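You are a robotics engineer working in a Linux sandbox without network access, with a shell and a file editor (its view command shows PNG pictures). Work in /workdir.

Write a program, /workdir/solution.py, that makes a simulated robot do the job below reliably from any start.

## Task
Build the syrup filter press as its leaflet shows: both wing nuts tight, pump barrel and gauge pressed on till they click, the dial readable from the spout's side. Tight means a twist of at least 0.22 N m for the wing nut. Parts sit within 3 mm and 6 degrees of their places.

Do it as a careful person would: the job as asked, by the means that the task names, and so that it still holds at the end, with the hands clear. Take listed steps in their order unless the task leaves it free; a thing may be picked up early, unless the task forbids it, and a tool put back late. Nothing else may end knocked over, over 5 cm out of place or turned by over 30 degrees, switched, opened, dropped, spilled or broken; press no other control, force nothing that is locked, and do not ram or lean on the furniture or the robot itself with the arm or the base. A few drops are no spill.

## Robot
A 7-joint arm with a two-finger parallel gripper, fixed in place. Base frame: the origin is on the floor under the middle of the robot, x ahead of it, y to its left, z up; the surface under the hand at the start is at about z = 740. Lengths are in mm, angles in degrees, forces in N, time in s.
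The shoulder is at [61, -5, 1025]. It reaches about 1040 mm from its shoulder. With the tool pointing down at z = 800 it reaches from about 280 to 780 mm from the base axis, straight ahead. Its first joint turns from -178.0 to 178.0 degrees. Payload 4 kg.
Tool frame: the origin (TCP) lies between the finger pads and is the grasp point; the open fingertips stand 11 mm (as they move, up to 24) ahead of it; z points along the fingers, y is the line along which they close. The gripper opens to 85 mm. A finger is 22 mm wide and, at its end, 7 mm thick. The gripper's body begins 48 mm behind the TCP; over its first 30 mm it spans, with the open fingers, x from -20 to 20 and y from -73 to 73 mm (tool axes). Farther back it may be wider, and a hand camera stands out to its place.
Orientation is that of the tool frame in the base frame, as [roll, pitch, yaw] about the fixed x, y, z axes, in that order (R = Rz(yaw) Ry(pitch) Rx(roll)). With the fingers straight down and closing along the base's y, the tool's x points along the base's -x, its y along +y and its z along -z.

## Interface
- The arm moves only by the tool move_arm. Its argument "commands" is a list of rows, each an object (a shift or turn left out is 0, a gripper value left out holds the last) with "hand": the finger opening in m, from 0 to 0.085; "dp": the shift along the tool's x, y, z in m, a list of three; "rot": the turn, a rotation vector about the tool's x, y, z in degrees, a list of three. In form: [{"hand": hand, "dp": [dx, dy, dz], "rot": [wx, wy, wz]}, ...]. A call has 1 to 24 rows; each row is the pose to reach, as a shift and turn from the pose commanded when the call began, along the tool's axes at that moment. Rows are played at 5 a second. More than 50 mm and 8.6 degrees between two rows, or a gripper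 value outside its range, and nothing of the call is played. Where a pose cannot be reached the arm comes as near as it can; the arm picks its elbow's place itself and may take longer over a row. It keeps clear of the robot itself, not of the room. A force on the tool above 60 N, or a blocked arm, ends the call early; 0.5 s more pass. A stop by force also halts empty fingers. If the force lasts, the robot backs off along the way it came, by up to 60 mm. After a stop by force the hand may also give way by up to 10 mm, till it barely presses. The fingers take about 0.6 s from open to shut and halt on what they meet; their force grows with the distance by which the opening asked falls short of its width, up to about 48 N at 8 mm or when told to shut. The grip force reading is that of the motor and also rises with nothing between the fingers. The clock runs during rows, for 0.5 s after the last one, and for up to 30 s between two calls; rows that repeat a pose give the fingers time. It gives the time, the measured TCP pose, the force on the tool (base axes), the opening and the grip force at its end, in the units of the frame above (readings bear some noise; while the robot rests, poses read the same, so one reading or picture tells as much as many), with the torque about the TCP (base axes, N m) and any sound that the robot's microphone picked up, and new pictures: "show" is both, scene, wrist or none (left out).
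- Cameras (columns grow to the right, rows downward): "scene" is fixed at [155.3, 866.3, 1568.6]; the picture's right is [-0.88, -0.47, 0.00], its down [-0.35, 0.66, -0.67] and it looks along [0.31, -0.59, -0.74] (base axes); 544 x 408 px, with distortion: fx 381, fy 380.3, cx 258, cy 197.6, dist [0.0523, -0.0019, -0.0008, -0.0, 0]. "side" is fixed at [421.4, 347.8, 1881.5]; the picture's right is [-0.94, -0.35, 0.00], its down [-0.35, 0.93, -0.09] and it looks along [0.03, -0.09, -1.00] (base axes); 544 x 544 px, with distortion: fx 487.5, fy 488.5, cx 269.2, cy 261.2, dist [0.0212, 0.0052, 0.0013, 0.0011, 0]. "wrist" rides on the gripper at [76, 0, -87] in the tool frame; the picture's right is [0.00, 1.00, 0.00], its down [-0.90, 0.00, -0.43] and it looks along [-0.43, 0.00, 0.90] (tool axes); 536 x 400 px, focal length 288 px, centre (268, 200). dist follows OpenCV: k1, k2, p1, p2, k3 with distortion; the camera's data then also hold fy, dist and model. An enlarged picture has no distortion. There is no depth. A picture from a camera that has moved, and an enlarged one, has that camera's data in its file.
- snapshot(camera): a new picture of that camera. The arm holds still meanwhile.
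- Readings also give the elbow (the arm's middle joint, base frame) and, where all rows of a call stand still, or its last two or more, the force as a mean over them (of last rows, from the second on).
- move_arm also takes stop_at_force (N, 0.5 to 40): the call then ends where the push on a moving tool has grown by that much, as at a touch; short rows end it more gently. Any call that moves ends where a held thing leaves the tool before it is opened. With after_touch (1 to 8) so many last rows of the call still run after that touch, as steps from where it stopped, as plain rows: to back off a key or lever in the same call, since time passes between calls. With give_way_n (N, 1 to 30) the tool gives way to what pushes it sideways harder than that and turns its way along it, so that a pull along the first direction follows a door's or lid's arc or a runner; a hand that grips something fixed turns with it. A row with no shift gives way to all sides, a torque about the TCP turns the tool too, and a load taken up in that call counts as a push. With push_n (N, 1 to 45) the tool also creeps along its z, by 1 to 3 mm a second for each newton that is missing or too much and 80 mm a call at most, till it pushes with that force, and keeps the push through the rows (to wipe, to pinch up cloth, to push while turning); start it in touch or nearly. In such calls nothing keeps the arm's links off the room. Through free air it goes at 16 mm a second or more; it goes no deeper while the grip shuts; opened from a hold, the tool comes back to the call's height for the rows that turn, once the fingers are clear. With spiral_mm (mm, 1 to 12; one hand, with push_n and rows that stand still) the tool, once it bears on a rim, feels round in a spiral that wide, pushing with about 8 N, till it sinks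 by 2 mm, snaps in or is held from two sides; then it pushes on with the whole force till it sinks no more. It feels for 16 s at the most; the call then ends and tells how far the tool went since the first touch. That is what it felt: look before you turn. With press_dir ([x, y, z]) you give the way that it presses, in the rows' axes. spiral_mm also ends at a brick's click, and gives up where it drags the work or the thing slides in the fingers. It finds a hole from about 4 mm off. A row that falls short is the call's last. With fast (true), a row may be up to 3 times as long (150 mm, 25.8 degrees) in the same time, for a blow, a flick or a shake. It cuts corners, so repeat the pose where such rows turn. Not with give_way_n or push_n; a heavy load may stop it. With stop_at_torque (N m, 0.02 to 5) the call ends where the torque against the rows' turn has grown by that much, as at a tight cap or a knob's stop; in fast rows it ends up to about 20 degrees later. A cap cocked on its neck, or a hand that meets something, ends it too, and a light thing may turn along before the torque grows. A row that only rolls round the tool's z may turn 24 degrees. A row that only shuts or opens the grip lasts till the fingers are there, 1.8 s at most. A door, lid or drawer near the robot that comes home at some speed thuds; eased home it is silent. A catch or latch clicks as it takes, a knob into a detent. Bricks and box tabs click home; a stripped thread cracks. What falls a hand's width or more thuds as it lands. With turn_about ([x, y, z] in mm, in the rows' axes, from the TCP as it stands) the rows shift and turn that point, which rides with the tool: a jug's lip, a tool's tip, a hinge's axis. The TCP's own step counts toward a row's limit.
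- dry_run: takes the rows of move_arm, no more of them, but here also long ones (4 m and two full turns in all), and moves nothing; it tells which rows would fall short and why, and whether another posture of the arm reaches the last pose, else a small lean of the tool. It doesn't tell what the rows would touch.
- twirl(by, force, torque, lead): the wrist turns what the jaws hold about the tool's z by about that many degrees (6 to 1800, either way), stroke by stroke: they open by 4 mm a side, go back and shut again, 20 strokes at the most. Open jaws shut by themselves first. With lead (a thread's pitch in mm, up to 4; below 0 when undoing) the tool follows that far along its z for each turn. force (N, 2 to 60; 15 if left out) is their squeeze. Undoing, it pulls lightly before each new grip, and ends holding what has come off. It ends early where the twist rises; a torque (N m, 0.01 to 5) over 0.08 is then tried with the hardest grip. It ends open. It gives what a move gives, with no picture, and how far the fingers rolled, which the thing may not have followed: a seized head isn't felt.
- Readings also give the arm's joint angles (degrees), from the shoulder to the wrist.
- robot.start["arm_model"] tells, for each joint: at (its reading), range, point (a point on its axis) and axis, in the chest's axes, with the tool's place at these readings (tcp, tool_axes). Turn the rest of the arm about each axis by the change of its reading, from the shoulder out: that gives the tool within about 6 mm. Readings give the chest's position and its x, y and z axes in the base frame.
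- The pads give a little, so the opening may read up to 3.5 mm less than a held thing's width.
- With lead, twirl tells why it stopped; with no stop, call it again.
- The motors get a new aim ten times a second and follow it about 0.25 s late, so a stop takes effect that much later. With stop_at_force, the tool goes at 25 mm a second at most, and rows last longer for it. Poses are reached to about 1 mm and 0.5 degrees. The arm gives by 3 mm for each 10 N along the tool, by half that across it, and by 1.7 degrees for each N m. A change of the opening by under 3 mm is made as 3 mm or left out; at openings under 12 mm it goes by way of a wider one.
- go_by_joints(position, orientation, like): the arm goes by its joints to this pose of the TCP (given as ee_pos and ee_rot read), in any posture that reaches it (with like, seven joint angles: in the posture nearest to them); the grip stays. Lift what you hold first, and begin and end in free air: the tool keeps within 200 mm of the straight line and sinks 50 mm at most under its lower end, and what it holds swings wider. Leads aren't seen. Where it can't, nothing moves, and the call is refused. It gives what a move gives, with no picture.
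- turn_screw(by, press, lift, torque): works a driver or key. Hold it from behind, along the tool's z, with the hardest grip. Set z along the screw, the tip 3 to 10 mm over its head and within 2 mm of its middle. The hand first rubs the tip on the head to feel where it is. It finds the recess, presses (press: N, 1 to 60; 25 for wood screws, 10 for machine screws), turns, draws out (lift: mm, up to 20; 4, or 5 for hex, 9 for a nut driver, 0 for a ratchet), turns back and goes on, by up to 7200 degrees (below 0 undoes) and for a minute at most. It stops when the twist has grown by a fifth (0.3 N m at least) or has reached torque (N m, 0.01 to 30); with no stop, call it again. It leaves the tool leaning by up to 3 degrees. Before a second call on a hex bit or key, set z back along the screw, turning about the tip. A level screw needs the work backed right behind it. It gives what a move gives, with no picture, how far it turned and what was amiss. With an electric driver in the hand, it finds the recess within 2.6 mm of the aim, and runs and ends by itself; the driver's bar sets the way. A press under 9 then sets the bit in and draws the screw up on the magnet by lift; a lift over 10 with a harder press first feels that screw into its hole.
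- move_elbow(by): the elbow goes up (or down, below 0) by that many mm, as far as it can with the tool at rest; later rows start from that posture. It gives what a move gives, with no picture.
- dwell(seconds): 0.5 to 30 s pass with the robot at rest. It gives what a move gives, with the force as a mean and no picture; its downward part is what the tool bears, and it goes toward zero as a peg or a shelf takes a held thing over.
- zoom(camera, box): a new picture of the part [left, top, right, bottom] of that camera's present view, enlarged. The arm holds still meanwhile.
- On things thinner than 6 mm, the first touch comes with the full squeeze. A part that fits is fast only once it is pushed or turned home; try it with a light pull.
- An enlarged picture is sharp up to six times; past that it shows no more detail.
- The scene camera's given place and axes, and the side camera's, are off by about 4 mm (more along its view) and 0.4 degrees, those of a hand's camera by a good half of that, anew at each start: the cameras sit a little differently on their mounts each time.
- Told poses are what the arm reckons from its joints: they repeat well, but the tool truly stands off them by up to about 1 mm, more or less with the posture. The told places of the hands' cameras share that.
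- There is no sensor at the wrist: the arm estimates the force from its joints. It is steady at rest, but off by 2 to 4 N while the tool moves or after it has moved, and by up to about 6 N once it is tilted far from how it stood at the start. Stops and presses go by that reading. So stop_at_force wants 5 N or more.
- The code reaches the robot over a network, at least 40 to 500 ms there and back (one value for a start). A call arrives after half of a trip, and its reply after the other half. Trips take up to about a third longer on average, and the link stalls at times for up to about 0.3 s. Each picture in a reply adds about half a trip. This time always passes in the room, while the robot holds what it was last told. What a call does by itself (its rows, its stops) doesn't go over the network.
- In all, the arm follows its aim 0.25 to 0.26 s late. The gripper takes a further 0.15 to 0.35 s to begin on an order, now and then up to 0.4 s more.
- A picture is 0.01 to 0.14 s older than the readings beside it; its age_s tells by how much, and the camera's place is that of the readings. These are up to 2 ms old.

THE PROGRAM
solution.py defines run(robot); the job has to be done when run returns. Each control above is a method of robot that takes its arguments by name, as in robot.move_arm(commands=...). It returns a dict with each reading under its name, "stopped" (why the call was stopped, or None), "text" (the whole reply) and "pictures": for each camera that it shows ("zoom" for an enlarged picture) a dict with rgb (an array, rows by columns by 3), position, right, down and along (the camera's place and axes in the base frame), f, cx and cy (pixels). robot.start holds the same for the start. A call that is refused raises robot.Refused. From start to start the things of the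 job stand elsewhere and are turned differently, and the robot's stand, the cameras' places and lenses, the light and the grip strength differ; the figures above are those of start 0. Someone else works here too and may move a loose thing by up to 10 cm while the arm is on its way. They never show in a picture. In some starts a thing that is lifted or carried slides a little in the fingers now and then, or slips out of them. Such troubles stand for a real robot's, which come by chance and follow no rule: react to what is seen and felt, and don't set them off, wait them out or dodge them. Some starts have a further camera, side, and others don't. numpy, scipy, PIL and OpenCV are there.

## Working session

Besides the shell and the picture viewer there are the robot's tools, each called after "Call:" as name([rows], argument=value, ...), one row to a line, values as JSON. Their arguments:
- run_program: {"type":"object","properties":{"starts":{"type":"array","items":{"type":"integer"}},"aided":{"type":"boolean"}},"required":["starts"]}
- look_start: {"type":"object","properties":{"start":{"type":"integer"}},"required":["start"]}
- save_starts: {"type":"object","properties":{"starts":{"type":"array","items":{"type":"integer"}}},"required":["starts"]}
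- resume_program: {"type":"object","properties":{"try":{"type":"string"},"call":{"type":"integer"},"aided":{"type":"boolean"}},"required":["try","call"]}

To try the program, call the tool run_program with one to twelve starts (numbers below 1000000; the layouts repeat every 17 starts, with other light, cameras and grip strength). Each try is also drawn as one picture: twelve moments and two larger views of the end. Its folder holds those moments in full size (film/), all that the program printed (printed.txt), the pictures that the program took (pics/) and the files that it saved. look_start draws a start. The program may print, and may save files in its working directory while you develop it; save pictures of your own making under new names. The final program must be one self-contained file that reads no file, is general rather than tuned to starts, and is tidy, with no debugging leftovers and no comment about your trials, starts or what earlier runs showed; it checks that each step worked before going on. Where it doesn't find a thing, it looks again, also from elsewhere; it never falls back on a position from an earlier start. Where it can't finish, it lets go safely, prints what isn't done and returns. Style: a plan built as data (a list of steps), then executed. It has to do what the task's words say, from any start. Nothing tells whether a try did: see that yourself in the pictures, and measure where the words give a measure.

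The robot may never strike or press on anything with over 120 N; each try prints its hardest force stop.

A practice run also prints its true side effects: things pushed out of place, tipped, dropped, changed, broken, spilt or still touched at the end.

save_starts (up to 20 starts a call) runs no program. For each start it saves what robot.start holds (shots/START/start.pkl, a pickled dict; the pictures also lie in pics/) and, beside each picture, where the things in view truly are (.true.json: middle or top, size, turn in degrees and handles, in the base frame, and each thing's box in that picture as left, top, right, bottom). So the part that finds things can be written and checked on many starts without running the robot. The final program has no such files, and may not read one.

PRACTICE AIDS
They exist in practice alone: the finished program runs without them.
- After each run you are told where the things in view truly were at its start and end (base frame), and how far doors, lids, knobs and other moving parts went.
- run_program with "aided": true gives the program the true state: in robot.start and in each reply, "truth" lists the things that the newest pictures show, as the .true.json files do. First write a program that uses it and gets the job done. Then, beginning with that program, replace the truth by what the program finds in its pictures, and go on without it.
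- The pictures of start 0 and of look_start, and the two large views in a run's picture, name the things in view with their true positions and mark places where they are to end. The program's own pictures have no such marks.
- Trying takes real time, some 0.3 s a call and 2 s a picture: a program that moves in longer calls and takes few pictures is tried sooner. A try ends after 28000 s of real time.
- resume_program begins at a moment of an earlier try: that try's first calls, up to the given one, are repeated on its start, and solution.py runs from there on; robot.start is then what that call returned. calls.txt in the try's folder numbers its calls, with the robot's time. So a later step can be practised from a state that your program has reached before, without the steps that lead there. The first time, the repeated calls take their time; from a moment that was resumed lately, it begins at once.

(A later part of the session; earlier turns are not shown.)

```bash
cd /workdir && cat src/d_pic.py src/e_find.py src/f_arm.py
```

```text
# ---------------------------------------------------------------- pictures

# Each colour's range of: brightness, red against green, and blue against green; as logarithms, beside the table's.
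COLOURS = {"white": ((0.12, -0.38, 0.32), (2.0, -0.12, 0.68)), "paper": ((-3.0, -0.8, 0.24), (2.0, -0.13, 0.75)),
           "pale": ((-0.3, -0.38, 0.25), (2.0, -0.1, 0.68)), "grey": ((-0.8, -0.38, 0.28), (0.85, -0.1, 0.68)),
           "dial": ((-0.8, -0.38, 0.32), (2.0, -0.12, 0.68)), "steel": ((-1.0, -0.38, 0.26), (2.0, -0.08, 0.68)),
           "black": ((-3.0, -0.42, 0.3), (0.0, -0.1, 0.75)), "green": ((-2.0, -0.78, 0.15), (0.8, -0.42, 0.5)),
           "red": ((-3.0, 0.4, -0.1), (0.5, 3.0, 0.8)), "brass": ((-2.0, -0.6, -3.0), (1.0, 0.3, -0.12)),
           "wood": ((-1.0, -0.18, 0.08), (0.8, 0.04, 0.3)), "bare": ((-1.5, -0.2, -0.17), (1.2, 0.14, 0.32))}
PALETTE = np.array([(0, -0.02), (-0.1, 0.19), (-0.25, 0.47), (-0.59, 0.33)])  # table, trays, pads and stand
LIGHT = {"white", "pale", "grey", "dial"}
NEUTRAL = LIGHT | {"steel", "black"}
USUAL_BRIGHTNESS = 4.9
EMPTY, HIDDEN, PLAIN = 100, 101, 102


class Picture:
    """A picture of the hand camera. Its screens, as (shape, frame, slack), are the hand and other things in the way."""

    def __init__(self, data, camera, hand=()):
        self.rgb, self.f = data["rgb"], data["f"]
        self.centre, self.size = np.array([data["cx"], data["cy"]]) - 0.5, np.array(self.rgb.shape[1::-1])
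        self.camera, self.hand, self.screens = camera, list(hand), list(hand)
        red, green, blue = cv2.split(cv2.GaussianBlur(self.rgb.astype(np.float32), (0, 0), 0.8))
        total = red + green + blue + 60
        self.tones = cv2.merge([np.log(total), 4 * (red - green) / total, 2 * (red + green - 2 * blue) / total])
        self.hues = np.log(cv2.merge([green + 6, (red + 6) / (green + 6), (blue + 6) / (green + 6)]))
        self.foreign = np.ones_like(red)  # 1 at or next to anything that is not wood
        self.glare = np.zeros(red.shape, bool)

    def balance(self, table):
        """Refers the hues to the table's colour, and to the brightness that wood has in this picture."""
        self.hues[..., 1:] -= table
        clipped = cv2.GaussianBlur(self.rgb, (0, 0), 0.8) > 247  # overexposed: as near to white as it may be
        hues, white = self.hues[..., 1:], PALETTE[2]
        np.copyto(hues, white, where=clipped[..., ::2] & (hues < white) | clipped[..., 1:2] & (hues > white))
        wood = np.abs(self.hues[..., 1]) + np.abs(self.hues[..., 2] - 0.05) < 0.2
        self.hues[..., 0] -= np.percentile(self.hues[wood, 0], 60) if wood.mean() > 0.03 else USUAL_BRIGHTNESS
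        self.foreign = cv2.dilate(np.float32(~self.coloured("bare")), np.ones((7, 7)))
        self.glare = self.glare_on_brass()

    def glare_on_brass(self):
        """The overexposed patches that have brass around them."""
        count, patches = cv2.connectedComponents(np.uint8(self.rgb[..., :2].min(2) > 232))
        inner, outer = (cv2.dilate(np.float32(patches), np.ones((size, size))).astype(int) for size in (3, 7))
        around = outer * (inner == 0)
        brass = np.bincount(around.ravel(), self.coloured("brass").ravel(), count)
        return (brass > 0.3 * np.bincount(around.ravel(), minlength=count))[inner] & (inner > 0)

    def project(self, points):
        local = carry(inverse(self.camera), points)
        return self.centre + self.f * local[..., :2] / np.maximum(local[..., 2:], 1), local[..., 2]

    def ground(self, pixels, level):
        """Where the lines of sight through the pixels meet this level."""
        rays = np.c_[(pixels - self.centre) / self.f, np.ones(len(pixels))] @ self.camera[:3, :3].T
        return self.camera[:3, 3] + rays * (level - self.camera[2, 3]) / np.minimum(rays[:, 2:], -0.05)

    def coloured(self, colour):
        found = cv2.inRange(self.hues, *COLOURS[colour]) > 0
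        return found | self.glare if colour == "brass" else found

    def paint(self, canvas, points, value):
        """Fills the convex outline of the points."""
        pixels, depth = self.project(points)
        if (depth > 10).any():
            cv2.fillConvexPoly(canvas, cv2.convexHull(np.rint(pixels[depth > 10]).astype(np.int32)), value)

    def drawing(self, shape, frame):
        """Per pixel: the number in COLOURS of the shape's colour there, or one of EMPTY, HIDDEN and PLAIN."""
        canvas, numbers = np.full(self.rgb.shape[:2], EMPTY, np.uint8), {name: n for n, name in enumerate(COLOURS)}
        eye = carry(inverse(frame), self.camera[:3, 3])
        solids = sorted(shape.solids, key=lambda solid: -abs(solid.hull_points[:, 2].mean() - eye[2]))
        own = [(carry(frame, solid.hull_points), numbers.get(solid.colour, PLAIN)) for solid in solids]
        others = [(carry(place, solid.hull_points), HIDDEN)
                  for other, place, _ in self.screens for solid in other.solids]
        heights = [points[:, 2].mean() for points, _ in own + others]
        for number in np.argsort(sorted(heights[:len(own)]) + heights[len(own):], kind="stable"):
            self.paint(canvas, *(own + others)[number])
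        marked = canvas.copy()
        for colour, outline, side in shape.marks:
            if side * (eye[2] - outline[0, 2]) > 0:
                self.paint(marked, carry(frame, outline), numbers.get(colour, PLAIN))
        return np.where(canvas == HIDDEN, canvas, marked)

    def evidence(self, colour):
        """1 where the picture has the colour, -1 where it has not, and 0 where a known thing may account for it."""
        mimics = {None, "paper", colour} | (NEUTRAL if colour in NEUTRAL else set())
        known = np.zeros(self.rgb.shape[:2], np.uint8)
        for shape, frame, _ in self.screens:
            for solid in shape.solids:
                if solid.colour in mimics:
                    self.paint(known, carry(frame, solid.hull_points), 1)
        result = (2 * self.coloured(colour) - 1).astype(np.float32) * (1 - cv2.dilate(known, np.ones((7, 7))))
        result[[0, -1]] = result[:, [0, -1]] = 0
        return result

    def shows(self, points):
        """Which points are inside the picture and not behind a screen."""
        pixels, _ = self.project(points)
        shown = np.all((pixels > 3) & (pixels < self.size - 4), axis=1)
        for shape, frame, slack in self.screens:
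            back = inverse(frame)
            shown[shown] = ~shape.hides(carry(back, self.camera[:3, 3]), carry(back, points[shown]), slack)
        return shown


def sample(image, pixels):
    pixels = pixels.astype(np.float32)
    return cv2.remap(image, pixels[..., 0], pixels[..., 1], cv2.INTER_LINEAR, borderMode=cv2.BORDER_REPLICATE)


# ---------------------------------------------------------------- fitting a shape to the edges in pictures

def nudge(step):
    return pose(step[:3]) @ spin(*step[3:])


def search_lines(shape, frame, picture, offsets):
    """For each visible edge point: the point, the way across, the strength of the edges met, and the most to expect."""
    points, directions, plainness = shape.outline(carry(inverse(frame), picture.camera[:3, 3]))
    points, directions = carry(frame, points), directions @ frame[:3, :3].T
    sight = unit(points - picture.camera[:3, 3])
    across = np.cross(sight, directions)
    usable = picture.shows(points) & (length(across) > 0.25)
    if not usable.any():
        return np.zeros((0, 3)), np.zeros((0, 3)), np.zeros((0, len(offsets))), np.zeros((0, 1))
    points, across, sight, plainness = points[usable], unit(across[usable]), sight[usable], plainness[usable, None]
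    pixels, depth = picture.project(points[:, None] + offsets[:, None] * across[:, None])
    tangent = unit(picture.project(points + np.cross(across, sight))[0] - picture.project(points)[0])[:, None]
    normal = tangent[..., ::-1] * [1, -1]
    change = sum(sample(picture.tones, pixels + along * tangent + normal)
                 - sample(picture.tones, pixels + along * tangent - normal) for along in (-1.5, 0, 1.5)) / 3
    strength = length(change)
    peak = np.zeros(strength.shape, bool)
    peak[:, 1:-1] = (strength[:, 1:-1] >= strength[:, :-2]) & (strength[:, 1:-1] > strength[:, 2:])
    plausible = 0.25 + 0.75 * sample(picture.foreign, pixels) if shape.unlike_wood else 1
    return points, across, peak * plausible * plainness * strength ** 2 / (strength ** 2 + 0.08 ** 2), plainness


def nearest_peaks(strength, offsets, width):
    """For each place on each line: the edge that draws it most, and how strongly."""
    order = np.argsort(-strength, axis=1)[:, :8]
    places, weights = offsets[order], np.take_along_axis(strength, order, 1)
    pull = weights[:, None] * np.exp(-0.5 * ((offsets[:, None] - places[:, None]) / width) ** 2)
    best = pull.argmax(2)
    return np.take_along_axis(places, best, 1), pull.max(2)


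def fit(shape, guess, pictures, doubt, axes=np.eye(4), reach=6.0):
    """The pose near guess whose edges best meet those in the pictures, and the share of edges met.

    doubt is how far the guess may be off: three shifts and three turns in the given axes.
    """
    doubt = np.maximum(doubt, 1e-3)
    pivot = pose(carry(guess, shape.middle), axes[:3, :3])
    random = np.random.default_rng(0)
    moved, frame, quality = np.zeros(6), guess, 0.0
    fine = max(0.25, 0.7 * min(length(pivot[:3, 3] - picture.camera[:3, 3]) / picture.f for picture in pictures))
    for span, starts, scatter in ((reach, 60, 1.0), (reach / 2, 30, 0.4), (5 * fine, 1, 0), (4 * fine, 1, 0)):
        span = max(span, 4 * fine)
        offsets = np.linspace(-span, span, 81)
        found = [search_lines(shape, frame, picture, offsets) for picture in pictures]
        points, across, strength, expected = map(np.vstack, zip(*found))
        if len(points) < 15:
            return frame, 0.0
        levers = points - pivot[:3, 3] - axes[:3, :3] @ moved[:3]
        slopes = np.hstack([across @ axes[:3, :3], np.radians(np.cross(levers, across) @ axes[:3, :3])])
        steps = random.normal(size=(starts, 6)) * doubt * scatter
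        steps[0] = 0
        lines = np.arange(len(points))
        for width in np.geomspace(max(span / 5, fine), max(span / 20, fine), 3):
            places, pull = nearest_peaks(strength, offsets, width)
            stiffness = 8 * (width / doubt) ** 2
            for _ in range(5):
                spot = np.clip(np.rint((steps @ slopes.T + span) * 40 / span).astype(int), 0, 80)
                weights = pull[lines, spot]
                normal = (weights[:, None] * slopes.T) @ slopes + np.diag(stiffness)
                aim = (weights * places[lines, spot]) @ slopes - stiffness * moved
                steps = np.linalg.solve(normal, aim[..., None])[..., 0]
        best = np.argmax(weights.sum(1) - 4 * (((moved + steps) / doubt) ** 2).sum(1))
        moved, quality = moved + steps[best], weights[best].sum() / expected.sum()
        frame = pivot @ nudge(moved) @ inverse(pivot) @ guess
    return frame, quality


# ---------------------------------------------------------------- finding a thing in pictures

UPRIGHT, LYING, ON_END, OVERTURNED, ABOUT = np.eye(4), spin(x=90), spin(y=90), spin(x=180), spin(z=180)
PLATE_ATTITUDES = [UPRIGHT, spin(y=25), spin(y=55), spin(x=35), spin(x=65), LYING]
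ATTITUDES = {"pad": PLATE_ATTITUDES, "frame": PLATE_ATTITUDES, "waffle": PLATE_ATTITUDES,
             "head": [*PLATE_ATTITUDES, ON_END],
             "nut": [UPRIGHT, LYING, LYING @ spin(z=20), LYING @ spin(z=-20), spin(x=118), OVERTURNED, spin(y=53)],
             "gauge": [spin(x=tilt) for tilt in (0, 28, 56, 90, 120, 150, 180)],
             "barrel": [spin(x=tilt) for tilt in (0, 45, 70, 90, 110, 135, 180)],
             "plunger": [spin(x=tilt) for tilt in (0, 45, 70, 90, 110, 180)]}
# How much of a thing has to show for it to be fully believed, where that is less than usual.
MOSTLY_HIDDEN = {"plunger": 0.45, "stand": 0.4, "leaflet": 0.4, "pad tray": 0.4, "plate tray": 0.4}
# The turns that leave a thing looking nearly the same.
TWINS = {"stand": [ABOUT], "head": [ABOUT, shift(z=15) @ OVERTURNED, shift(z=15) @ OVERTURNED @ ABOUT]}


def table_hue(pictures):
    """The hue to which COLOURS refer in this light: the one beside which the pictures show all of PALETTE."""
    hues = np.vstack([picture.hues[::4, ::4, 1:].reshape(-1, 2) for picture in pictures])
    edges = np.arange(-1.6, 1.6, 0.01)
    amounts = np.log(cv2.GaussianBlur(np.histogram2d(*hues.T, [edges, edges])[0], (0, 0), 3) + 0.01)
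    merit = sum(np.roll(amounts, -np.rint(100 * hue).astype(int), (0, 1)) for hue in PALETTE)
    return edges[list(np.unravel_index(merit.argmax(), merit.shape))]


def level_axes(frame):
    """Axes with z up and x along the thing's own x, or across its axis if it lies on its side."""
    x = frame[:3, 0] if abs(frame[2, 2]) > 0.85 else np.cross(frame[:3, 2], UP)
    return spin(z=heading(x))


def agreement(shape, frame, pictures):
    """The share of the shape's pixels in the right colour, that of bare wood around it, and the former's number."""
    right, drawn, bare, around = 30, 60, 1, 1
    for picture in pictures:
        drawing = picture.drawing(shape, frame)
        inner = cv2.erode(drawing, np.ones((3, 3))) == cv2.dilate(drawing, np.ones((3, 3)))
        for number, colour in enumerate(COLOURS):
            pixels = inner & (drawing == number)
            if pixels.any():
                credit = np.float32(picture.coloured(colour))
                if colour in LIGHT:  # it may lie in a shadow or catch the light
                    credit = np.maximum(credit, 0.65 * picture.coloured("steel"))
                elif colour == "steel":  # an upright side mirrors the table
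                    credit = np.maximum(credit, 0.9 * abs(frame[2, 2]))
                right += cv2.dilate(credit, np.ones((3, 3)))[pixels].sum()
                drawn += pixels.sum()
        own = np.uint8((drawing != EMPTY) & (drawing != HIDDEN))
        band = (cv2.dilate(own, np.ones((21, 21))) > cv2.dilate(own, np.ones((7, 7)))) & (drawing == EMPTY)
        bare, around = bare + picture.coloured("bare")[band].sum(), around + band.sum()
    return right / drawn, bare / around, right


def share_shown(shape, frame, pictures):
    """How much of the shape, its underside apart, shows in one picture or another."""
    points = carry(frame, shape.skin(20))
    points = points[points[:, 2] > points[:, 2].min() + 4]
    return np.mean(np.any([picture.shows(points) for picture in pictures], axis=0))


def dial_up(frame, picture):
    """The gauge's pose turned about its axis as its red needle shows, if that does show."""
    turns = np.arange(0, 360, 1.0)
    spokes = np.array([ring(radius, 28.7, count=360) for radius in np.arange(5, 11.5, 0.5)])
    redness = sample(picture.hues, picture.project(carry(frame, spokes))[0])[..., 1]
    redness = np.median(redness - np.median(redness), axis=0)
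    offsets = wrap(turns - turns[redness.argmax()])
    weights = np.maximum(0, redness - redness.max() / 3) * (np.abs(offsets) < 20)
    if redness.max() > 0.12 and angle(frame[:3, 2], picture.camera[:3, 3] - frame[:3, 3]) < 65:
        return frame @ spin(z=turns[redness.argmax()] + np.average(offsets, weights=weights) - NEEDLE)
    return frame


def tray_guesses(plates):
    """The tray poses that put the most of these plates into its slots."""
    if not plates:
        return np.zeros((0, 4, 4))
    frames = np.array([pose([*plate.middle[:2], TABLE]) @ spin(z=heading(plate.frame[:3, 0]) + turn) @ shift(slot, 42)
                       for plate in plates for turn in (90, -90) for slot in (-132, -44, 44, 132)])
    corners = frames[:, :2] @ np.array([[170, 130, 0, 1], [-170, 130, 0, 1]]).T
    same = np.abs(corners[:, None] - corners).max((2, 3)) < 25
    distinct = ~np.tril(same, -1).any(1)
    return frames[distinct & (same.sum(1) >= same.sum(1).max() - 1)]


class Search:
    """Looks for one kind of thing: first by its colours, then by its edges."""

    def __init__(self, kind, shape, pictures, relief):
        self.kind, self.shape, self.pictures, self.relief = kind, shape, pictures, relief
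        self.random, self.evidence = np.random.default_rng(0), {}
        for picture in pictures:
            maps = {colour: picture.evidence(colour) for colour in self.shape.patches()}
            floor = np.minimum(0, np.max(list(maps.values()), axis=0))  # one of its colours may hide another
            for colour, (_, normals) in self.shape.patches().items():
                blur = 0.4 * np.sqrt(length(normals).mean()) / self.pixel_size(picture)
                evidence = np.maximum(maps[colour], floor)
                if colour == "steel":  # it may mirror any colour
                    evidence = np.maximum(evidence, -0.15)
                self.evidence[picture, colour] = cv2.GaussianBlur(evidence, (0, 0), blur)

    def pixel_size(self, picture):
        return (picture.camera[2, 3] - TABLE) / picture.f

    def near(self, place):
        """The pictures that may show a thing at this place."""
        return [picture for picture in self.pictures
                if np.all(np.abs(picture.project(place)[0] - picture.size / 2)
                          < picture.size / 2 + self.shape.radius / self.pixel_size(picture))]

    def blobs(self, allowed):
        """Patches of the thing's colours, as (colour, picture, pixel, place).

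        Those are kept that come nearest to the right size and look least like the grain of the wood.
        """
        found = []
        for (picture, colour), evidence in self.evidence.items():
            _, patches, stats, middles = cv2.connectedComponentsWithStats(np.uint8(evidence > 0.2))
            normals, areas = self.shape.patches()[colour][1], stats[1:, cv2.CC_STAT_AREA]
            expected = np.array([length(normals).sum() / 4, 1 + normals[:, 2].clip(0).sum()])  # on average; from above
            sizes = areas[:, None] * self.pixel_size(picture) ** 2 / expected
            woody = np.bincount(patches.ravel(), picture.coloured("bare").ravel())[1:] / areas
            misfits, places = np.abs(np.log(sizes)).min(1) + 3 * woody, picture.ground(middles[1:], TABLE + 20)
            found += [(misfit, colour, picture, pixel, place)
                      for misfit, size, pixel, place in zip(misfits, sizes, middles[1:], places)
                      if size[0] > 0.08 and size.min() < 6 and allowed(place)]
        kept = []
        for _, colour, *blob in sorted(found, key=lambda blob: blob[0]):
            others = [other[3] for other in kept if other[0] == colour]
            if len(others) < 12 and all(length(other - blob[2]) > 0.4 * self.shape.radius for other in others):
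                kept.append((colour, *blob))
        return kept

    def explained(self, frames, pictures):
        """For each pose, the number of pixels in the right colour, less that in a wrong one."""
        total = np.zeros(len(frames))
        for picture in pictures:
            local = (inverse(picture.camera) @ frames).astype(np.float32)
            eyes = -np.einsum("nij,ni->nj", local[:, :3, :3], local[:, :3, 3])
            column, row = picture.centre.tolist()
            for colour, (points, normals) in self.shape.patches().items():
                x, y, z = (local[:, :3, :3] @ points.T + local[:, :3, 3:]).transpose(1, 0, 2)
                scale = np.float32(picture.f) / np.maximum(z, 20)
                areas = np.maximum(0, eyes @ normals.T - (points * normals).sum(1)) * scale * scale * scale / picture.f
                evidence = self.evidence[picture, colour]
                values = cv2.remap(evidence, column + scale * x, row + scale * y, cv2.INTER_LINEAR)
                total += np.einsum("ij,ij->i", areas, values)
        return total

    def likeness(self, frame, pictures):
        colours, bare, _ = agreement(self.shape, frame, pictures)
        shown = share_shown(self.shape, frame, pictures) / MOSTLY_HIDDEN.get(self.kind, 0.8)
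        return colours ** 3 * min(1, shown) ** 2 * min(1, 1.25 * bare)

    def likeliest(self, frames, count):
        return list(frames[np.argsort(-self.explained(frames, self.pictures))[:count]]) if len(frames) else []

    def floors(self, picture, pixel):
        """The levels on which a thing at this pixel may lie: the table or a tray, and whatever else is behind it."""
        if self.kind not in ATTITUDES:
            return [TABLE]
        levels = TABLE + np.arange(204, 20, -4)
        behind = [level for level in levels if self.relief.height(picture.ground(pixel[None], level))[0] >= level]
        return [TABLE + 8, *behind[:1]]

    def rough(self, colour, picture, pixel, attitude, floor, pictures):
        """The best pose in this attitude with that colour near the pixel, by colours alone, and what it explains."""
        shape, random = self.shape, self.random
        points, normals = shape.patches()[colour]
        centred = attitude @ pose(-np.average(points, 0, np.maximum(1e-6, normals @ attitude[2, :3])))
        height = floor - carry(centred, shape.corners)[:, 2].min()
        best = np.array([[*picture.ground(pixel[None], height)[0, :2], 0.0]])
        for count, stray, turn in ((300, 0.2, 360), (160, 0.2, 20), (120, 0.1, 10), (80, 0.05, 5), (60, 0.02, 2)):
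            trials = best[random.integers(len(best), size=count)]
            trials = np.vstack([best, trials + random.normal(size=(count, 3)) * [*[stray * shape.radius] * 2, turn]])
            frames = np.tile(np.eye(4), (len(trials), 1, 1))
            frames[:, :3, :3] = Rotation.from_euler("z", trials[:, 2:], degrees=True).as_matrix()
            frames[:, :3, 3] = np.c_[trials[:, :2], np.full(len(trials), height)]
            areas = self.explained(frames @ centred, pictures)
            order = np.argsort(-areas)
            best = trials[order[:count // 20]]
        return frames[order[0]] @ centred, areas[order[0]]

    def guesses(self, allowed):
        """Rough poses that the colours suggest, the most promising first."""
        found = []
        for colour, picture, pixel, place in self.blobs(allowed):
            pictures = self.near(place)
            tries = [self.rough(colour, picture, pixel, attitude, floor, pictures)
                     for floor in self.floors(picture, pixel) for attitude in ATTITUDES.get(self.kind, [UPRIGHT])]
            most = max(area for _, area in tries)
            found += [(self.likeness(frame, pictures) * area / most, frame) for frame, area in tries
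                      if area > 0.6 * most > 0 and allowed(carry(frame, self.shape.middle))]
        found.sort(key=lambda guess: -guess[0])
        return [frame for promise, frame in found[:8] if promise > 0.25 * found[0][0]]

    def sharpened(self, frame):
        """The pose fitted to the edges, its merit, and how much of the pictures it accounts for."""
        shape, stray = self.shape, np.clip(self.shape.radius / 15, 2, 8)
        pictures, axes = self.near(carry(frame, shape.middle)), level_axes(frame)
        if not pictures:
            return frame, 0.0, 0.0
        doubt = np.array([stray, stray, 6, 6, 6, 6] if self.kind in ATTITUDES else [stray, stray, 0.5, 0.1, 0.1, 3])
        frame = fit(shape, frame, pictures, doubt, axes, reach=2.5 * stray)[0]
        frame = max((frame @ twin for twin in [UPRIGHT, *TWINS.get(self.kind, [])]),
                    key=lambda twin: agreement(shape, twin, pictures)[0])
        frame, edges = fit(shape, frame, pictures, doubt / 2, axes, reach=stray)
        return frame, edges * self.likeness(frame, pictures), agreement(shape, frame, pictures)[2] / len(pictures)


# ---------------------------------------------------------------- the arm

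class Arm:
    """The robot's controls, in terms of poses."""

    def __init__(self, robot):
        self.robot, self.reading, self.chain = robot, dict(robot.start), Chain(robot.start)
        self.opening, self.aim, self.hue, self.clicks = self.width, self.tool, None, 0
        first = robot.start["pictures"]["wrist"]
        axes = Rotation.from_matrix(np.transpose([first["right"], first["down"], first["along"]])).as_matrix()
        self.view = Picture(first, pose(first["position"], axes))
        self.mount = inverse(self.tool) @ self.view.camera

    @property
    def tool(self):
        turn = Rotation.from_euler("xyz", self.reading["ee_rot"], degrees=True)
        return pose(self.reading["ee_pos"], turn.as_matrix())

    @property
    def width(self):
        return float(np.clip(self.reading["width"], 0, 85))

    @property
    def joints(self):
        return np.array(self.reading["joint angles"])

    def call(self, control, **arguments):
        reply = getattr(self.robot, control)(**arguments)
        self.reading.update(reply)
        self.clicks += any(word in str(reply.get("heard")) for word in ("snap", "click"))
        if control != "zoom":
            self.aim = self.tool
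        return reply

    def rows(self, steps, **options):
        """Plays poses given in the present tool frame; returns why the arm stopped early, if it did."""
        commands = [{"hand": self.opening / 1000, "dp": list(step[:3, 3] / 1000), "rot": list(turn_of(step))}
                    for step in steps]
        return self.call("move_arm", commands=commands, **options)["stopped"]

    def move(self, *poses, stride=40.0, rest=2, **options):
        """Goes through the poses in straight lines; returns why the arm stopped early, if it did.

        Half of what the last move missed by is made up for.
        """
        path = [between(self.aim, self.tool, 0.5)]
        for goal in poses:
            last = path[-1]
            count = int(max(length((goal - last)[:3, 3]) / stride, length(turn_of(inverse(last) @ goal)) / 8)) + 1
            path += [between(last, goal, (row + 1) / count) for row in range(count)]
        path += [path[-1]] * rest
        for first in range(0, len(path) - 1, 24):
            stopped = self.rows(inverse(path[first]) @ np.array(path[first + 1:first + 25]), **options)
            if stopped:
                return stopped
        self.aim = path[-1]
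        return None

    def grip(self, opening):
        self.opening = float(np.clip(opening, 0, 85))
        self.rows([np.eye(4)])

    def push(self, force, **options):
        """Presses along the tool with that force for a second."""
        self.call("move_arm", commands=[{"hand": self.opening / 1000}] * 5, push_n=force, **options)

    def swing(self, joints):
        """Goes to these joint angles along a straight line in joint space."""
        start = self.joints
        pieces = int(abs(joints[0] - start[0]) / 60) + 1
        for aim in np.linspace(start, joints, pieces + 1)[1:]:
            path = self.chain.forward(np.linspace(self.joints, aim, 9))[0]
            orientation = Rotation.from_matrix(path[-1, :3, :3]).as_euler("xyz", degrees=True)
            try:
                stopped = self.call("go_by_joints", position=list(path[-1, :3, 3]), orientation=list(orientation),
                                    like=list(aim))["stopped"]
            except self.robot.Refused:
                stopped = self.move(*path[1:])
            if stopped:
                raise Trouble(f"the arm was stopped on its way: {stopped}")

    def snap(self, points, load=()):
        """An enlarged picture that takes in these points."""
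        self.view.camera = self.tool @ self.mount
        size = self.view.size
        pixels = np.clip(self.view.project(points)[0], 0, size)
        low, high = pixels.min(0) - 14, pixels.max(0) + 14
        half = np.clip(((high - low) / size).max(), 1 / 6, 1) * size / 2
        middle = np.clip((low + high) / 2, half, size - half)
        return self.zoom(np.r_[middle - half, middle + half], load)

    def zoom(self, box, load=()):
        data = self.call("zoom", camera="wrist", box=[float(side) for side in box])["pictures"]["zoom"]
        width = round(self.width)
        picture = Picture(data, self.tool @ self.mount,
                          [(fingers(width), self.tool, 1.0), (hand(width, True), self.tool, 2.0), *load])
        if self.hue is not None:
            picture.balance(self.hue)
        return picture

    def calibrate(self):
        """Finds how the camera sits on its mount from where it sees the open fingers."""
        pads = finger_pads(85.2)
        pictures = [self.snap(carry(self.tool, solid.corners)) for solid in pads.solids[2:]]
        for picture in pictures:
            picture.screens = []
        seen, quality = fit(pads, self.tool, pictures, [4, 4, 4, 1.5, 1.5, 1.5], self.tool, reach=10)
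        if quality > 0.7:
            self.mount = inverse(seen) @ pictures[0].camera
        return quality > 0.7
```

```bash
cd /workdir && cat src/g_plan.py
```

```text
# ---------------------------------------------------------------- what stands on the table

PLATES, ROLLERS = ("pad", "frame", "waffle", "head"), ("barrel", "plunger", "gauge")
TRAYS = {"pad tray": ("pad",), "plate tray": ("frame", "waffle", "head")}
STOCK = ("stand", *["pad"] * 4, "leaflet", "head", "waffle", "frame", "frame", "plunger", "barrel", "gauge",
         "nut", "nut", *TRAYS)
MISSING, LOOSE, HELD, BUILT = "missing", "loose", "held", "built"


@dataclass(eq=False)
class Thing:
    kind: str
    frame: np.ndarray = None  # where it was last known to be
    state: str = MISSING
    failed: list = field(default_factory=list)  # pinches that did not get hold of it
    visited: list = field(default_factory=list)  # places from and toward which it has been pushed
    mirages: list = field(default_factory=list)  # places where a close look did not show it
    leads: list = field(default_factory=list)  # poses that it may well have, besides its last one
    origins: list = field(default_factory=list)  # poses from which it has been taken

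    @property
    def shape(self):
        return SHAPES[self.kind]

    @property
    def middle(self):
        return carry(self.frame, self.shape.middle)

    @property
    def corners(self):
        return carry(self.frame, self.shape.corners)

    @property
    def tilt(self):
        return angle(self.frame[:3, 2], UP)

    @property
    def is_part(self):
        return self.kind in ATTITUDES

    def trust(self, frame):
        """Less than 1 for a pose near which the thing has been looked for in vain."""
        return 0.6 ** sum(length((carry(frame, self.shape.middle) - place)[:2]) < 30 for place in self.mirages)


class Relief:
    """The height of whatever stands on each square millimetre of the table."""

    def __init__(self, things):
        self.fine = np.full(MAP_SIZE, TABLE, np.float32)
        for thing in things:
            for solid in thing.shape.solids:
                spots = cells(carry(thing.frame, solid.corners))
                patch = tuple(slice(low, high + 1) for low, high in zip(spots.min(0), spots.max(0)))
                places = np.dstack(np.mgrid[patch]) + MAP_CORNER
                self.fine[patch] = np.maximum(self.fine[patch], solid.tops(thing.frame, places))
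        self.coarse = cv2.dilate(self.fine, np.ones((13, 13)))

    def height(self, points, coarse=False):
        spots = cells(points)
        return (self.coarse if coarse else self.fine)[spots[..., 0], spots[..., 1]]

    def gap(self, frames, points, coarse=False):
        """For each frame, the least height of its points above the relief."""
        frames = np.reshape(frames, (-1, 4, 4)).astype(np.float32)
        points = points.astype(np.float32) @ frames[:, :3, :3].transpose(0, 2, 1) + frames[:, None, :3, 3]
        return (points[..., 2] - self.height(points, coarse)).min(1)

    def crowding(self, tools, pinch):
        """For each tool pose, a cost for how little room the hand has there; infinite if it has none."""
        room = self.gap(tools, hand(pinch.width + pinch.stroke).skin(12), coarse=True)
        cost = np.where(room > 4, np.maximum(0, 20 - room) / 10, np.inf)
        for margin, penalty in ((0.5, np.inf), (2.0, 3.0), (4.0, 1.0)):
            left = np.flatnonzero(np.isfinite(cost))
            if len(left):
                cost[left[self.gap(tools[left], fingers(pinch.width, pinch.stroke, margin).skin(3)) < 0.3]] += penalty
        return cost


class Scene:
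    """What is known of the things on the table, kept up to date from pictures."""

    def __init__(self):
        self.things = [Thing(kind) for kind in STOCK]
        self.stand = self.things[0]

    def all(self, kinds=STOCK, states=(LOOSE, BUILT)):
        return [thing for thing in self.things if thing.kind in kinds and thing.state in states]

    def relief(self, *without):
        """A missing thing still counts where it was last seen."""
        return Relief([thing for thing in self.all(states=(LOOSE, BUILT, MISSING))
                       if thing.frame is not None and thing not in without])

    def screen(self, pictures, *subjects):
        """Notes in the pictures what may hide the subjects; the stand and the leaflet count even when missing."""
        known = self.all(ATTITUDES) + self.all(("stand", "leaflet"), (LOOSE, MISSING))
        others = [(thing.shape, thing.frame, 0.8) for thing in known
                  if thing.frame is not None and thing not in subjects]
        for picture in pictures:
            picture.screens = picture.hand + others

    def riders(self, thing):
        return self.all(states=(BUILT,)) if thing is self.stand else []

    def note(self, thing, frame):
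        if not thing.is_part:
            frame = levelled(shift(z=TABLE - frame[2, 3]) @ frame)
        for rider in self.riders(thing):
            rider.frame = frame @ inverse(thing.frame) @ rider.frame
        thing.frame, thing.state = frame, BUILT if thing.state == BUILT else LOOSE

    def whole(self, thing, pictures):
        """The shape of the thing with all that is built onto it; the pictures are made ready to look for that."""
        members = [thing, *self.riders(thing)]
        self.screen(pictures, *members)
        if len(members) == 1:
            return thing.shape
        return joined([(member.shape, levelled(inverse(thing.frame) @ member.frame)) for member in members])

    def search(self, thing, pictures, least, reach=np.inf):
        """Looks for the thing within reach of its last place; returns whether it was found with that much merit."""
        search = Search(thing.kind, self.whole(thing, pictures), pictures, self.relief(thing))
        leaflet = Relief(self.all(("leaflet",)))

        def allowed(place):
            near = thing.frame is None or length((place - thing.middle)[:2]) < reach
            with_stand = self.stand.frame is None or length((place - self.stand.middle)[:2]) < 750
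            return near and with_stand and 200 < length(place[:2]) < 1100 and leaflet.height(place, True) < TABLE + 20

        if thing.kind not in TRAYS:
            guesses = search.guesses(allowed)
        else:
            guesses = search.likeliest(tray_guesses(self.all(TRAYS[thing.kind], (LOOSE,))), 6 * (thing.frame is None))
        if thing.frame is not None:
            falls = np.arange(0, max(1, thing.corners[:, 2].min() - TABLE), 12)
            guesses += [shift(z=-fall) @ thing.frame for fall in falls]
        frame, merit, _ = max(map(search.sharpened, guesses + thing.leads), default=(None, 0.0, 0.0),
                              key=lambda found: (found[1] > least, found[1] * found[2] ** 0.5 * thing.trust(found[0])))
        log("search", thing.kind, merit, *(() if frame is None else (frame[:3, 3], angle(frame[:3, 2], UP))))
        if merit > least:
            self.note(thing, frame)
        return merit > least

    def neighbours(self, thing, gap):
        """The loose things that come within that gap of the thing, the nearest first."""
        others = [other for other in self.all(states=(LOOSE,)) if other is not thing]
        points = carry(thing.frame, thing.shape.skin(12))
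        gaps = [KDTree(carry(other.frame, other.shape.skin(12))).query(points)[0].min() for other in others]
        return [others[number] for number in np.argsort(gaps) if gaps[number] < gap]

    def measure_around(self, thing, pictures):
        """Measures anew whatever stands close enough to the thing to be in the fingers' way."""
        for other in self.neighbours(thing, 45):
            self.screen(pictures, other)
            if other.kind in TRAYS:
                frame, edges = fit(other.shape, other.frame, pictures, [2, 2, 0.3, 0.1, 0.1, 0.7])
                pushed, more = fit(other.shape, other.frame, pictures, [12, 12, 0.3, 0.1, 0.1, 3], reach=30)
                frame, edges = (pushed, more) if more > 1.3 * edges else (frame, edges)
                log("  tray", edges, (frame - other.frame)[:3, 3])
                if edges > 0.25:
                    self.note(other, frame)
            elif other.is_part and share_shown(other.shape, other.frame, pictures) > 0.6:
                self.search(other, pictures, 0.3, reach=30)

    def take_stock(self, pictures, reach=np.inf):
        """Checks by their colours that the things in view are still there, then looks for the missing ones.

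        From round to round, less merit is demanded of them.
        """
        for thing in self.all((*ATTITUDES, "stand"), (LOOSE,)):
            in_view = share_shown(self.whole(thing, pictures), thing.frame, pictures) > 0.8
            self.screen(pictures, thing)
            if in_view and agreement(thing.shape, thing.frame, pictures)[0] < 0.6:
                log("  gone", thing.kind, agreement(thing.shape, thing.frame, pictures)[0], thing.middle)
                thing.state = MISSING
        for least in (0.42, 0.25):
            for thing in self.all(states=(MISSING,)):
                self.search(thing, pictures, least if thing.is_part else least / 2, reach)

    def measure(self, thing, pictures, doubt, turns=(0,)):
        """Fits the thing near where it is thought to be, trying these turns about its axis."""
        self.screen(pictures, thing)
        axes = level_axes(thing.frame)
        frame, merit = refit(thing, [thing.frame @ spin(z=turn) for turn in turns], pictures, doubt, axes)
        if thing is self.stand and merit < 0.55:  # it may have been pushed
            pushed = fit(thing.shape, thing.frame, pictures, [15, 15, 1, 0.2, 0.2, 8], axes, reach=35)[0]
            frame, merit = refit(thing, [frame, pushed], pictures, doubt, axes)
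        log("measure", thing.kind, merit, (frame - thing.frame)[:3, 3], turn_of(frame @ inverse(thing.frame)))
        keep(pictures[-1], thing.shape, frame)
        if merit < 0.13:
            thing.state = MISSING
            raise Trouble(f"the {thing.kind} is not where it was")
        self.note(thing, frame)

    def ground(self, thing):
        """A map of what is surely table: the area between the other things."""
        corners = np.vstack([other.corners for other in self.all() if other is not thing])
        return cv2.fillConvexPoly(np.zeros(MAP_SIZE, np.uint8), cv2.convexHull(cells(corners)[:, ::-1].copy()), 1)

    def free_spots(self, thing):
        """A few level places with room around them; for a part that can roll, also some within a tray's walls."""
        heights, ground = self.relief(thing).fine, self.ground(thing)
        uneven = cv2.dilate(heights, np.ones((3, 3))) - heights > 1
        room = cv2.distanceTransform(ground * (heights < TABLE + 8) * ~uneven, cv2.DIST_L2, 5)
        places = np.dstack(np.mgrid[:MAP_SIZE[0], :MAP_SIZE[1]]) + MAP_CORNER
        distance = length(places - thing.middle[:2])
        merit = -np.maximum(0, np.abs(length(places) - 570) - 60) / 3
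        roomy = np.where(room > min(thing.shape.radius + 12, 50), merit + np.minimum(room, 90) - distance / 20, -np.inf)
        walled = np.where((room > 35) & (heights > TABLE + 3), merit + np.minimum(room, 48) - distance / 10, -np.inf)
        spots = []
        for merit, count in ((roomy, 4), (walled, 3 * (thing.kind in ROLLERS))):
            while count and np.isfinite(merit.max()):
                spot = np.unravel_index(merit.argmax(), MAP_SIZE)
                spots.append(np.r_[places[spot], heights[spot]])
                merit[length(places - places[spot]) < 70] = -np.inf
                count -= 1
        return spots

    def resting(self, thing, attitudes):
        """Poses in which the thing has one of these attitudes: at the free spots, or for a plate on a tray's rails."""
        frames, spots = [], self.free_spots(thing)
        for attitude in attitudes:
            x, y, _ = carry(attitude, thing.shape.middle)
            centred = shift(-x, -y, -carry(attitude, thing.shape.corners)[:, 2].min()) @ attitude
            frames += [pose(spot) @ spin(z=yaw) @ centred for spot in spots for yaw in range(0, 360, 30)]
        if thing.kind in PLATES and attitudes[0] is UPRIGHT:
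            frames += [tray.frame @ shift(x, -38, 18) @ spin(z=turn)
                       for tray in self.all(TRAYS) for x in range(-120, 121, 40) for turn in (90, -90)]
        frames = np.reshape(frames, (-1, 4, 4))
        return frames[self.relief(thing).gap(frames, thing.shape.skin(4), coarse=True) > -1]


def refit(thing, guesses, pictures, doubt, axes, reach=6.0):
    """The best fit of the thing near one of the guesses, and its merit. A fit counts for more, the more of it shows."""
    fits = []
    for guess in guesses:
        frame, edges = fit(thing.shape, guess, pictures, doubt, axes, reach)
        colours, _, pixels = agreement(thing.shape, frame, pictures)
        fits.append((frame, edges * colours ** 2, pixels))
    frame, merit, _ = max(fits, key=lambda found: found[1] * found[2] ** 0.5)
    return dial_up(frame, pictures[-1]) if thing.kind == "gauge" else frame, merit


# ---------------------------------------------------------------- choosing a grip

LIFT = 35.0


@dataclass
class Pinch:
    """A way to take a thing: a point between the fingers, their closing line, and how far the tips pass the point."""
    point: np.ndarray
    across: np.ndarray
    width: float
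    depths: tuple
    cost: float = 0.0
    firm: bool = True  # whether it holds the thing well enough to turn it over or to build it in
    stroke: float = 12.0
    leans: tuple = (0, -10, 10, -20, 20, -30, 30, -35, 40, 45, 50, 55, 60, 65)

    def resembles(self, other, within):
        return (self.width == other.width and length(self.point - other.point) < within
                and abs(self.across @ other.across) > 0.93)


def pinches(thing):
    """The ways to take a thing as it stands or lies, in the base frame."""
    frame, lying = thing.frame, 30 < thing.tilt < 150
    x, y, axis = frame[:3, :3].T
    level = unit(np.cross(axis, UP))
    lengthwise = np.cross(UP, level)

    def at(*point):
        return carry(frame, point)

    if thing.kind in PLATES:
        depths = (9.5, 7.0, 4.5, 3.0, 2.0, 1.0) if thing.kind == "pad" else (12.0, 9.0, 5.0, 2.0)
        ways = [Pinch(at(along, 0, THICKNESS[thing.kind] / 2), y, PLATE_WIDTH, depths, abs(along) / 12,
                      leans=Pinch.leans[:9]) for along in (0, -15, 15, -30, 30, -50, 50)]
        bars = [Pinch(at(along, side * 24.5, 6), y, 9, (5.0, 2.0), 6, leans=Pinch.leans[:7])
                for side in (-1, 1) for along in (0, -22, 22)]
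        return ways + bars if thing.kind == "frame" else ways
    if thing.kind == "nut" and not lying:
        return [Pinch(at(0, 0, 17), x, 38, (11.0, 7.0, 4.0), stroke=10),
                Pinch(at(0, 0, 5.5), y, 18, (4.0, 2.0, 0.0), 2, False, 8)]
    if thing.kind == "nut":
        droop = 19 * abs(x[2]) * UP  # the fingers have to reach the lower wing
        return [*(Pinch(at(0, 0, z) - droop, level, 38, (7.0, 5.0, 3.5, 2.5, 1.8, 1.2, 0.6), abs(z - 16) / 3, stroke=8,
                        leans=(0, -10, 10, -20, 20)) for z in (16, 13, 19)),
                Pinch(at(0, 0, 11.5), lengthwise, 23, (6.0, 3.0), 1, False, 8),
                Pinch(at(0, 0, 5.5) + 6 * UP, lengthwise, 11, (2.0, 1.0, 0.0, -1.0), 4, False, 8),
                *(Pinch(at(side * 13, 0, 24), level, 11, (5.0,), 3, False, 6) for side in (-1, 1))]
    width, heights = {"gauge": (36, (21,)), "barrel": (33, (60, 45)), "plunger": (30, (90,))}[thing.kind]
    if not lying:
        return [Pinch(at(0, 0, z), np.cos(turn) * x + np.sin(turn) * y, width, (14.0, 9.0, 5.0), rank)
                for rank, z in enumerate(heights) for turn in np.radians(np.arange(0, 180, 15))]
    ways = [Pinch(at(0, 0, z), level, width, (12.0, 9.0, 5.0), rank) for rank, z in enumerate(heights)]
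    ways += [Pinch(at(0, 0, z), level, width, (3.0, 1.5), 2, False, 8) for z in heights]
    ways += [Pinch(at(0, 0, z), unit(level + slope * UP), width, (9.0, 5.0), 2 + rank)
             for rank, z in enumerate(heights) for slope in (-0.2, 0.2)]
    if thing.kind == "plunger":
        return [*ways, Pinch(at(0, 0, 56), level, 24, (7.0, 4.0), 2), Pinch(at(0, 0, 40), level, 8, (6.0,), 1, False)]
    span = thing.shape.corners[:, 2].max()
    return [*ways, Pinch(thing.middle, lengthwise, span, (4.0, -4.0), 3, False, min(8, 85 - span))]


def slant_cost(slant):
    return np.abs(slant) / 15 + (slant / 40) ** 2


def grips(pinch):
    """Tool poses for a pinch, and what each costs."""
    down = -unit(UP - pinch.across * pinch.across[2])
    tools, costs = [], []
    for y in (pinch.across, -pinch.across):
        square = pose(pinch.point, np.transpose([np.cross(y, down), y, down]))
        for lean in pinch.leans:
            for depth in pinch.depths:
                tools.append(square @ spin(y=lean) @ shift(z=depth - fingertip(pinch.width)))
                costs.append(pinch.cost + 4 * (1 - (depth + 2) / (pinch.depths[0] + 2)) + slant_cost(lean))
    return np.array(tools), np.array(costs)


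def strain(chain, tools, joints=None):
    """Joint angles for each tool pose, and a cost for being near the arm's limits and far from the given joints."""
    solved, margin = chain.solve(tools)
    margin = np.minimum(margin, solved[:, 3] - 10)
    cost = np.where(margin > 1.5, np.maximum(0, 25 - margin) / 8 + 2 * np.maximum(0, 9 - margin), np.inf)
    return solved, cost if joints is None else cost + np.abs(solved - joints).max(1) / 150


def carrying_cost(thing, goals):
    """A cost for each goal: a part that can roll away should neither go far nor onto the open table."""
    lowest = (goals[:, 2] @ np.c_[thing.shape.corners, np.ones(len(thing.shape.corners))].T).min(1)
    return (thing.kind in ROLLERS) * (length(goals[:, :3, 3] - thing.frame[:3, 3]) / 50 + 2 * (lowest < TABLE + 3))


def cheapest_end(chain, relief, pinch, ends, joints, costs, seating, least=np.inf):
    """The number of the best tool pose in which to let go, and its total cost; None if none costs under least.

    joints and costs tell for each of these ends where the arm comes from and what getting there has cost.
    For seating a part, the hand has to be nearly upright.
    """
    rise, steepest = (9.0, 32.0) if seating else (0.5, 72.0)
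    slants = np.degrees(np.arccos(np.clip(-ends[:, 2, 2], -1, 1)))
    totals, best = np.where(slants < steepest, costs + slant_cost(slants), np.inf), None
    joints = np.broadcast_to(joints, (len(ends), 7))
    for batch in np.split(np.argsort(totals), np.arange(100, len(ends), 100)):
        batch = batch[totals[batch] < least]
        if len(batch):
            totals[batch] += relief.crowding(shift(z=rise) @ ends[batch], pinch)
            batch = batch[totals[batch] < least]
        if len(batch):
            totals[batch] += strain(chain, ends[batch], joints[batch])[1]
            if totals[batch].min() < least:
                best, least = batch[totals[batch].argmin()], totals[batch].min()
    return best, least


def choose_grip(arm, relief, thing, goals, seating=False, firm=True):
    """The best pinch for taking the thing to one of the goals, with the tool's pose in the thing's frame; or None."""
    best, least = None, np.inf
    for pinch in pinches(thing):
        has_failed = any(pinch.resembles(other, thing.shape.radius / 4) for other in thing.failed)
        if pinch.cost > least or firm and not pinch.firm or abs(pinch.across[2]) > 0.8 or has_failed:
            continue
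        tools, costs = grips(pinch)
        costs += relief.crowding(tools, pinch)
        tools, costs = tools[costs < least], costs[costs < least]
        if len(tools) and len(goals):
            joints, extra = strain(arm.chain, tools, arm.joints)
            costs += extra + strain(arm.chain, shift(z=LIFT) @ tools)[1]
            holds = inverse(thing.frame) @ tools
            grip, goal = np.mgrid[:len(tools), :len(goals)].reshape(2, -1)
            end, least = cheapest_end(arm.chain, relief, pinch, goals[goal] @ holds[grip], joints[grip],
                                      costs[grip] + carrying_cost(thing, goals)[goal], seating, least)
            if end is not None:
                best = pinch, holds[grip[end]]
    return best


# ---------------------------------------------------------------- choosing a push

def settled(relief, thing, frame):
    """Roughly the pose in which the thing comes to rest from this one: it sinks, and a plate also tips toward level."""
    shape, axis = thing.shape, frame[:3, 2] * np.sign(frame[2, 2] + 0.02)
    tip = unit(np.cross(axis, UP)) * angle(axis, UP) * (thing.kind in PLATES)
    pivot = pose(carry(frame, shape.middle))
    frames = [pivot @ spin(*share * tip) @ inverse(pivot) @ frame for share in np.linspace(0, 1, 7)]
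    core = shape.middle + (shape.skin(4) - shape.middle) * (1 - 4 / np.ptp(shape.corners, axis=0))  # 2 mm inside
    gaps = relief.gap(frames, core)
    return shift(z=2 - gaps.max()) @ frames[gaps.argmax()]


def pushes(arm, scene, thing):
    """Straight pushes as (way, distance): first those that lead to where it can be gripped, then any others."""
    relief, found = scene.relief(thing), []
    beyond = cv2.distanceTransform(1 - scene.ground(thing), cv2.DIST_L2, 5)
    for turn in range(0, 360, 30):
        way = (level_axes(thing.frame) @ spin(z=turn))[:3, 0]
        frame, distance, grippable = settled(relief, thing, thing.frame), 0, []
        while distance < 120 and len(grippable) < 2:
            moved = Thing(thing.kind, settled(relief, thing, pose(5 * way) @ frame))
            rises = moved.middle[2] > carry(frame, thing.shape.middle)[2] + 2.5
            if rises or beyond[tuple(cells(moved.middle))] > beyond[tuple(cells(thing.middle))] + 10:
                break
            frame, distance = moved.frame, distance + 5
            if distance % 15 == 0 and choose_grip(arm, relief, moved, frame[None], firm=False):
                grippable.append(distance)
        if distance >= 10:
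            distance = grippable[-1] if grippable else min(distance, 60)
            cost = distance / 30 - len(grippable) if grippable else 8 - distance / 20
            repeats = sum(length((thing.middle + distance * way - place)[:2]) < 15 for place in thing.visited)
            found.append((cost + 1.5 * (turn % 90 > 0) + 6 * repeats, way, distance))
    return [push[1:] for push in sorted(found, key=lambda push: push[0])]


def push_path(chain, relief, thing, way, distance):
    """Two tool poses between which the shut fingers, as low as they can go, push the thing that far; or None."""
    own, tips, body = Relief([thing]), fingers(0, 0, 1.5).skin(3), hand(0).skin(12)
    alongs = np.arange(-thing.shape.radius - 40, distance, 3)
    aside = np.cross(UP, way)
    half = np.ptp(thing.corners @ aside) / 2
    options = [(share, yaw, lean) for share in (0, -0.3, 0.3, -0.6, 0.6) for yaw in range(0, 360, 45)
               for lean in (0, -15, 15, -30, 30)]
    for share, yaw, lean in sorted(options, key=lambda o: 5 * abs(o[0]) + (o[1] % 90 > 0) + abs(o[2]) / 15):
        tool = downward(thing.middle + share * half * aside, heading(way) + yaw, lean) @ shift(z=-fingertip(0))
        line = np.array([pose(along * way) @ tool for along in alongs])
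        # How far each pose has to be raised to pass over the other things, and over the thing itself.
        floor = np.maximum(1 - relief.gap(line, tips), 5 - relief.gap(line, body, coarse=True))
        over = -own.gap(line, tips)
        for first in np.flatnonzero(over[2:] - floor[2:] > 2.5):
            last = min(first + 2 + distance // 3, len(line) - 1)
            lift = max(floor[first:last + 1].max(), over[first + 2:first + 5].max() - 14)
            if over[first] < lift < over[first + 2] - 2.5:
                path = shift(z=lift) @ line[[first, last]]
                if own.gap(path[0], body)[0] > 0 and np.isfinite(strain(chain, path)[1]).all():
                    return path
    return None
```

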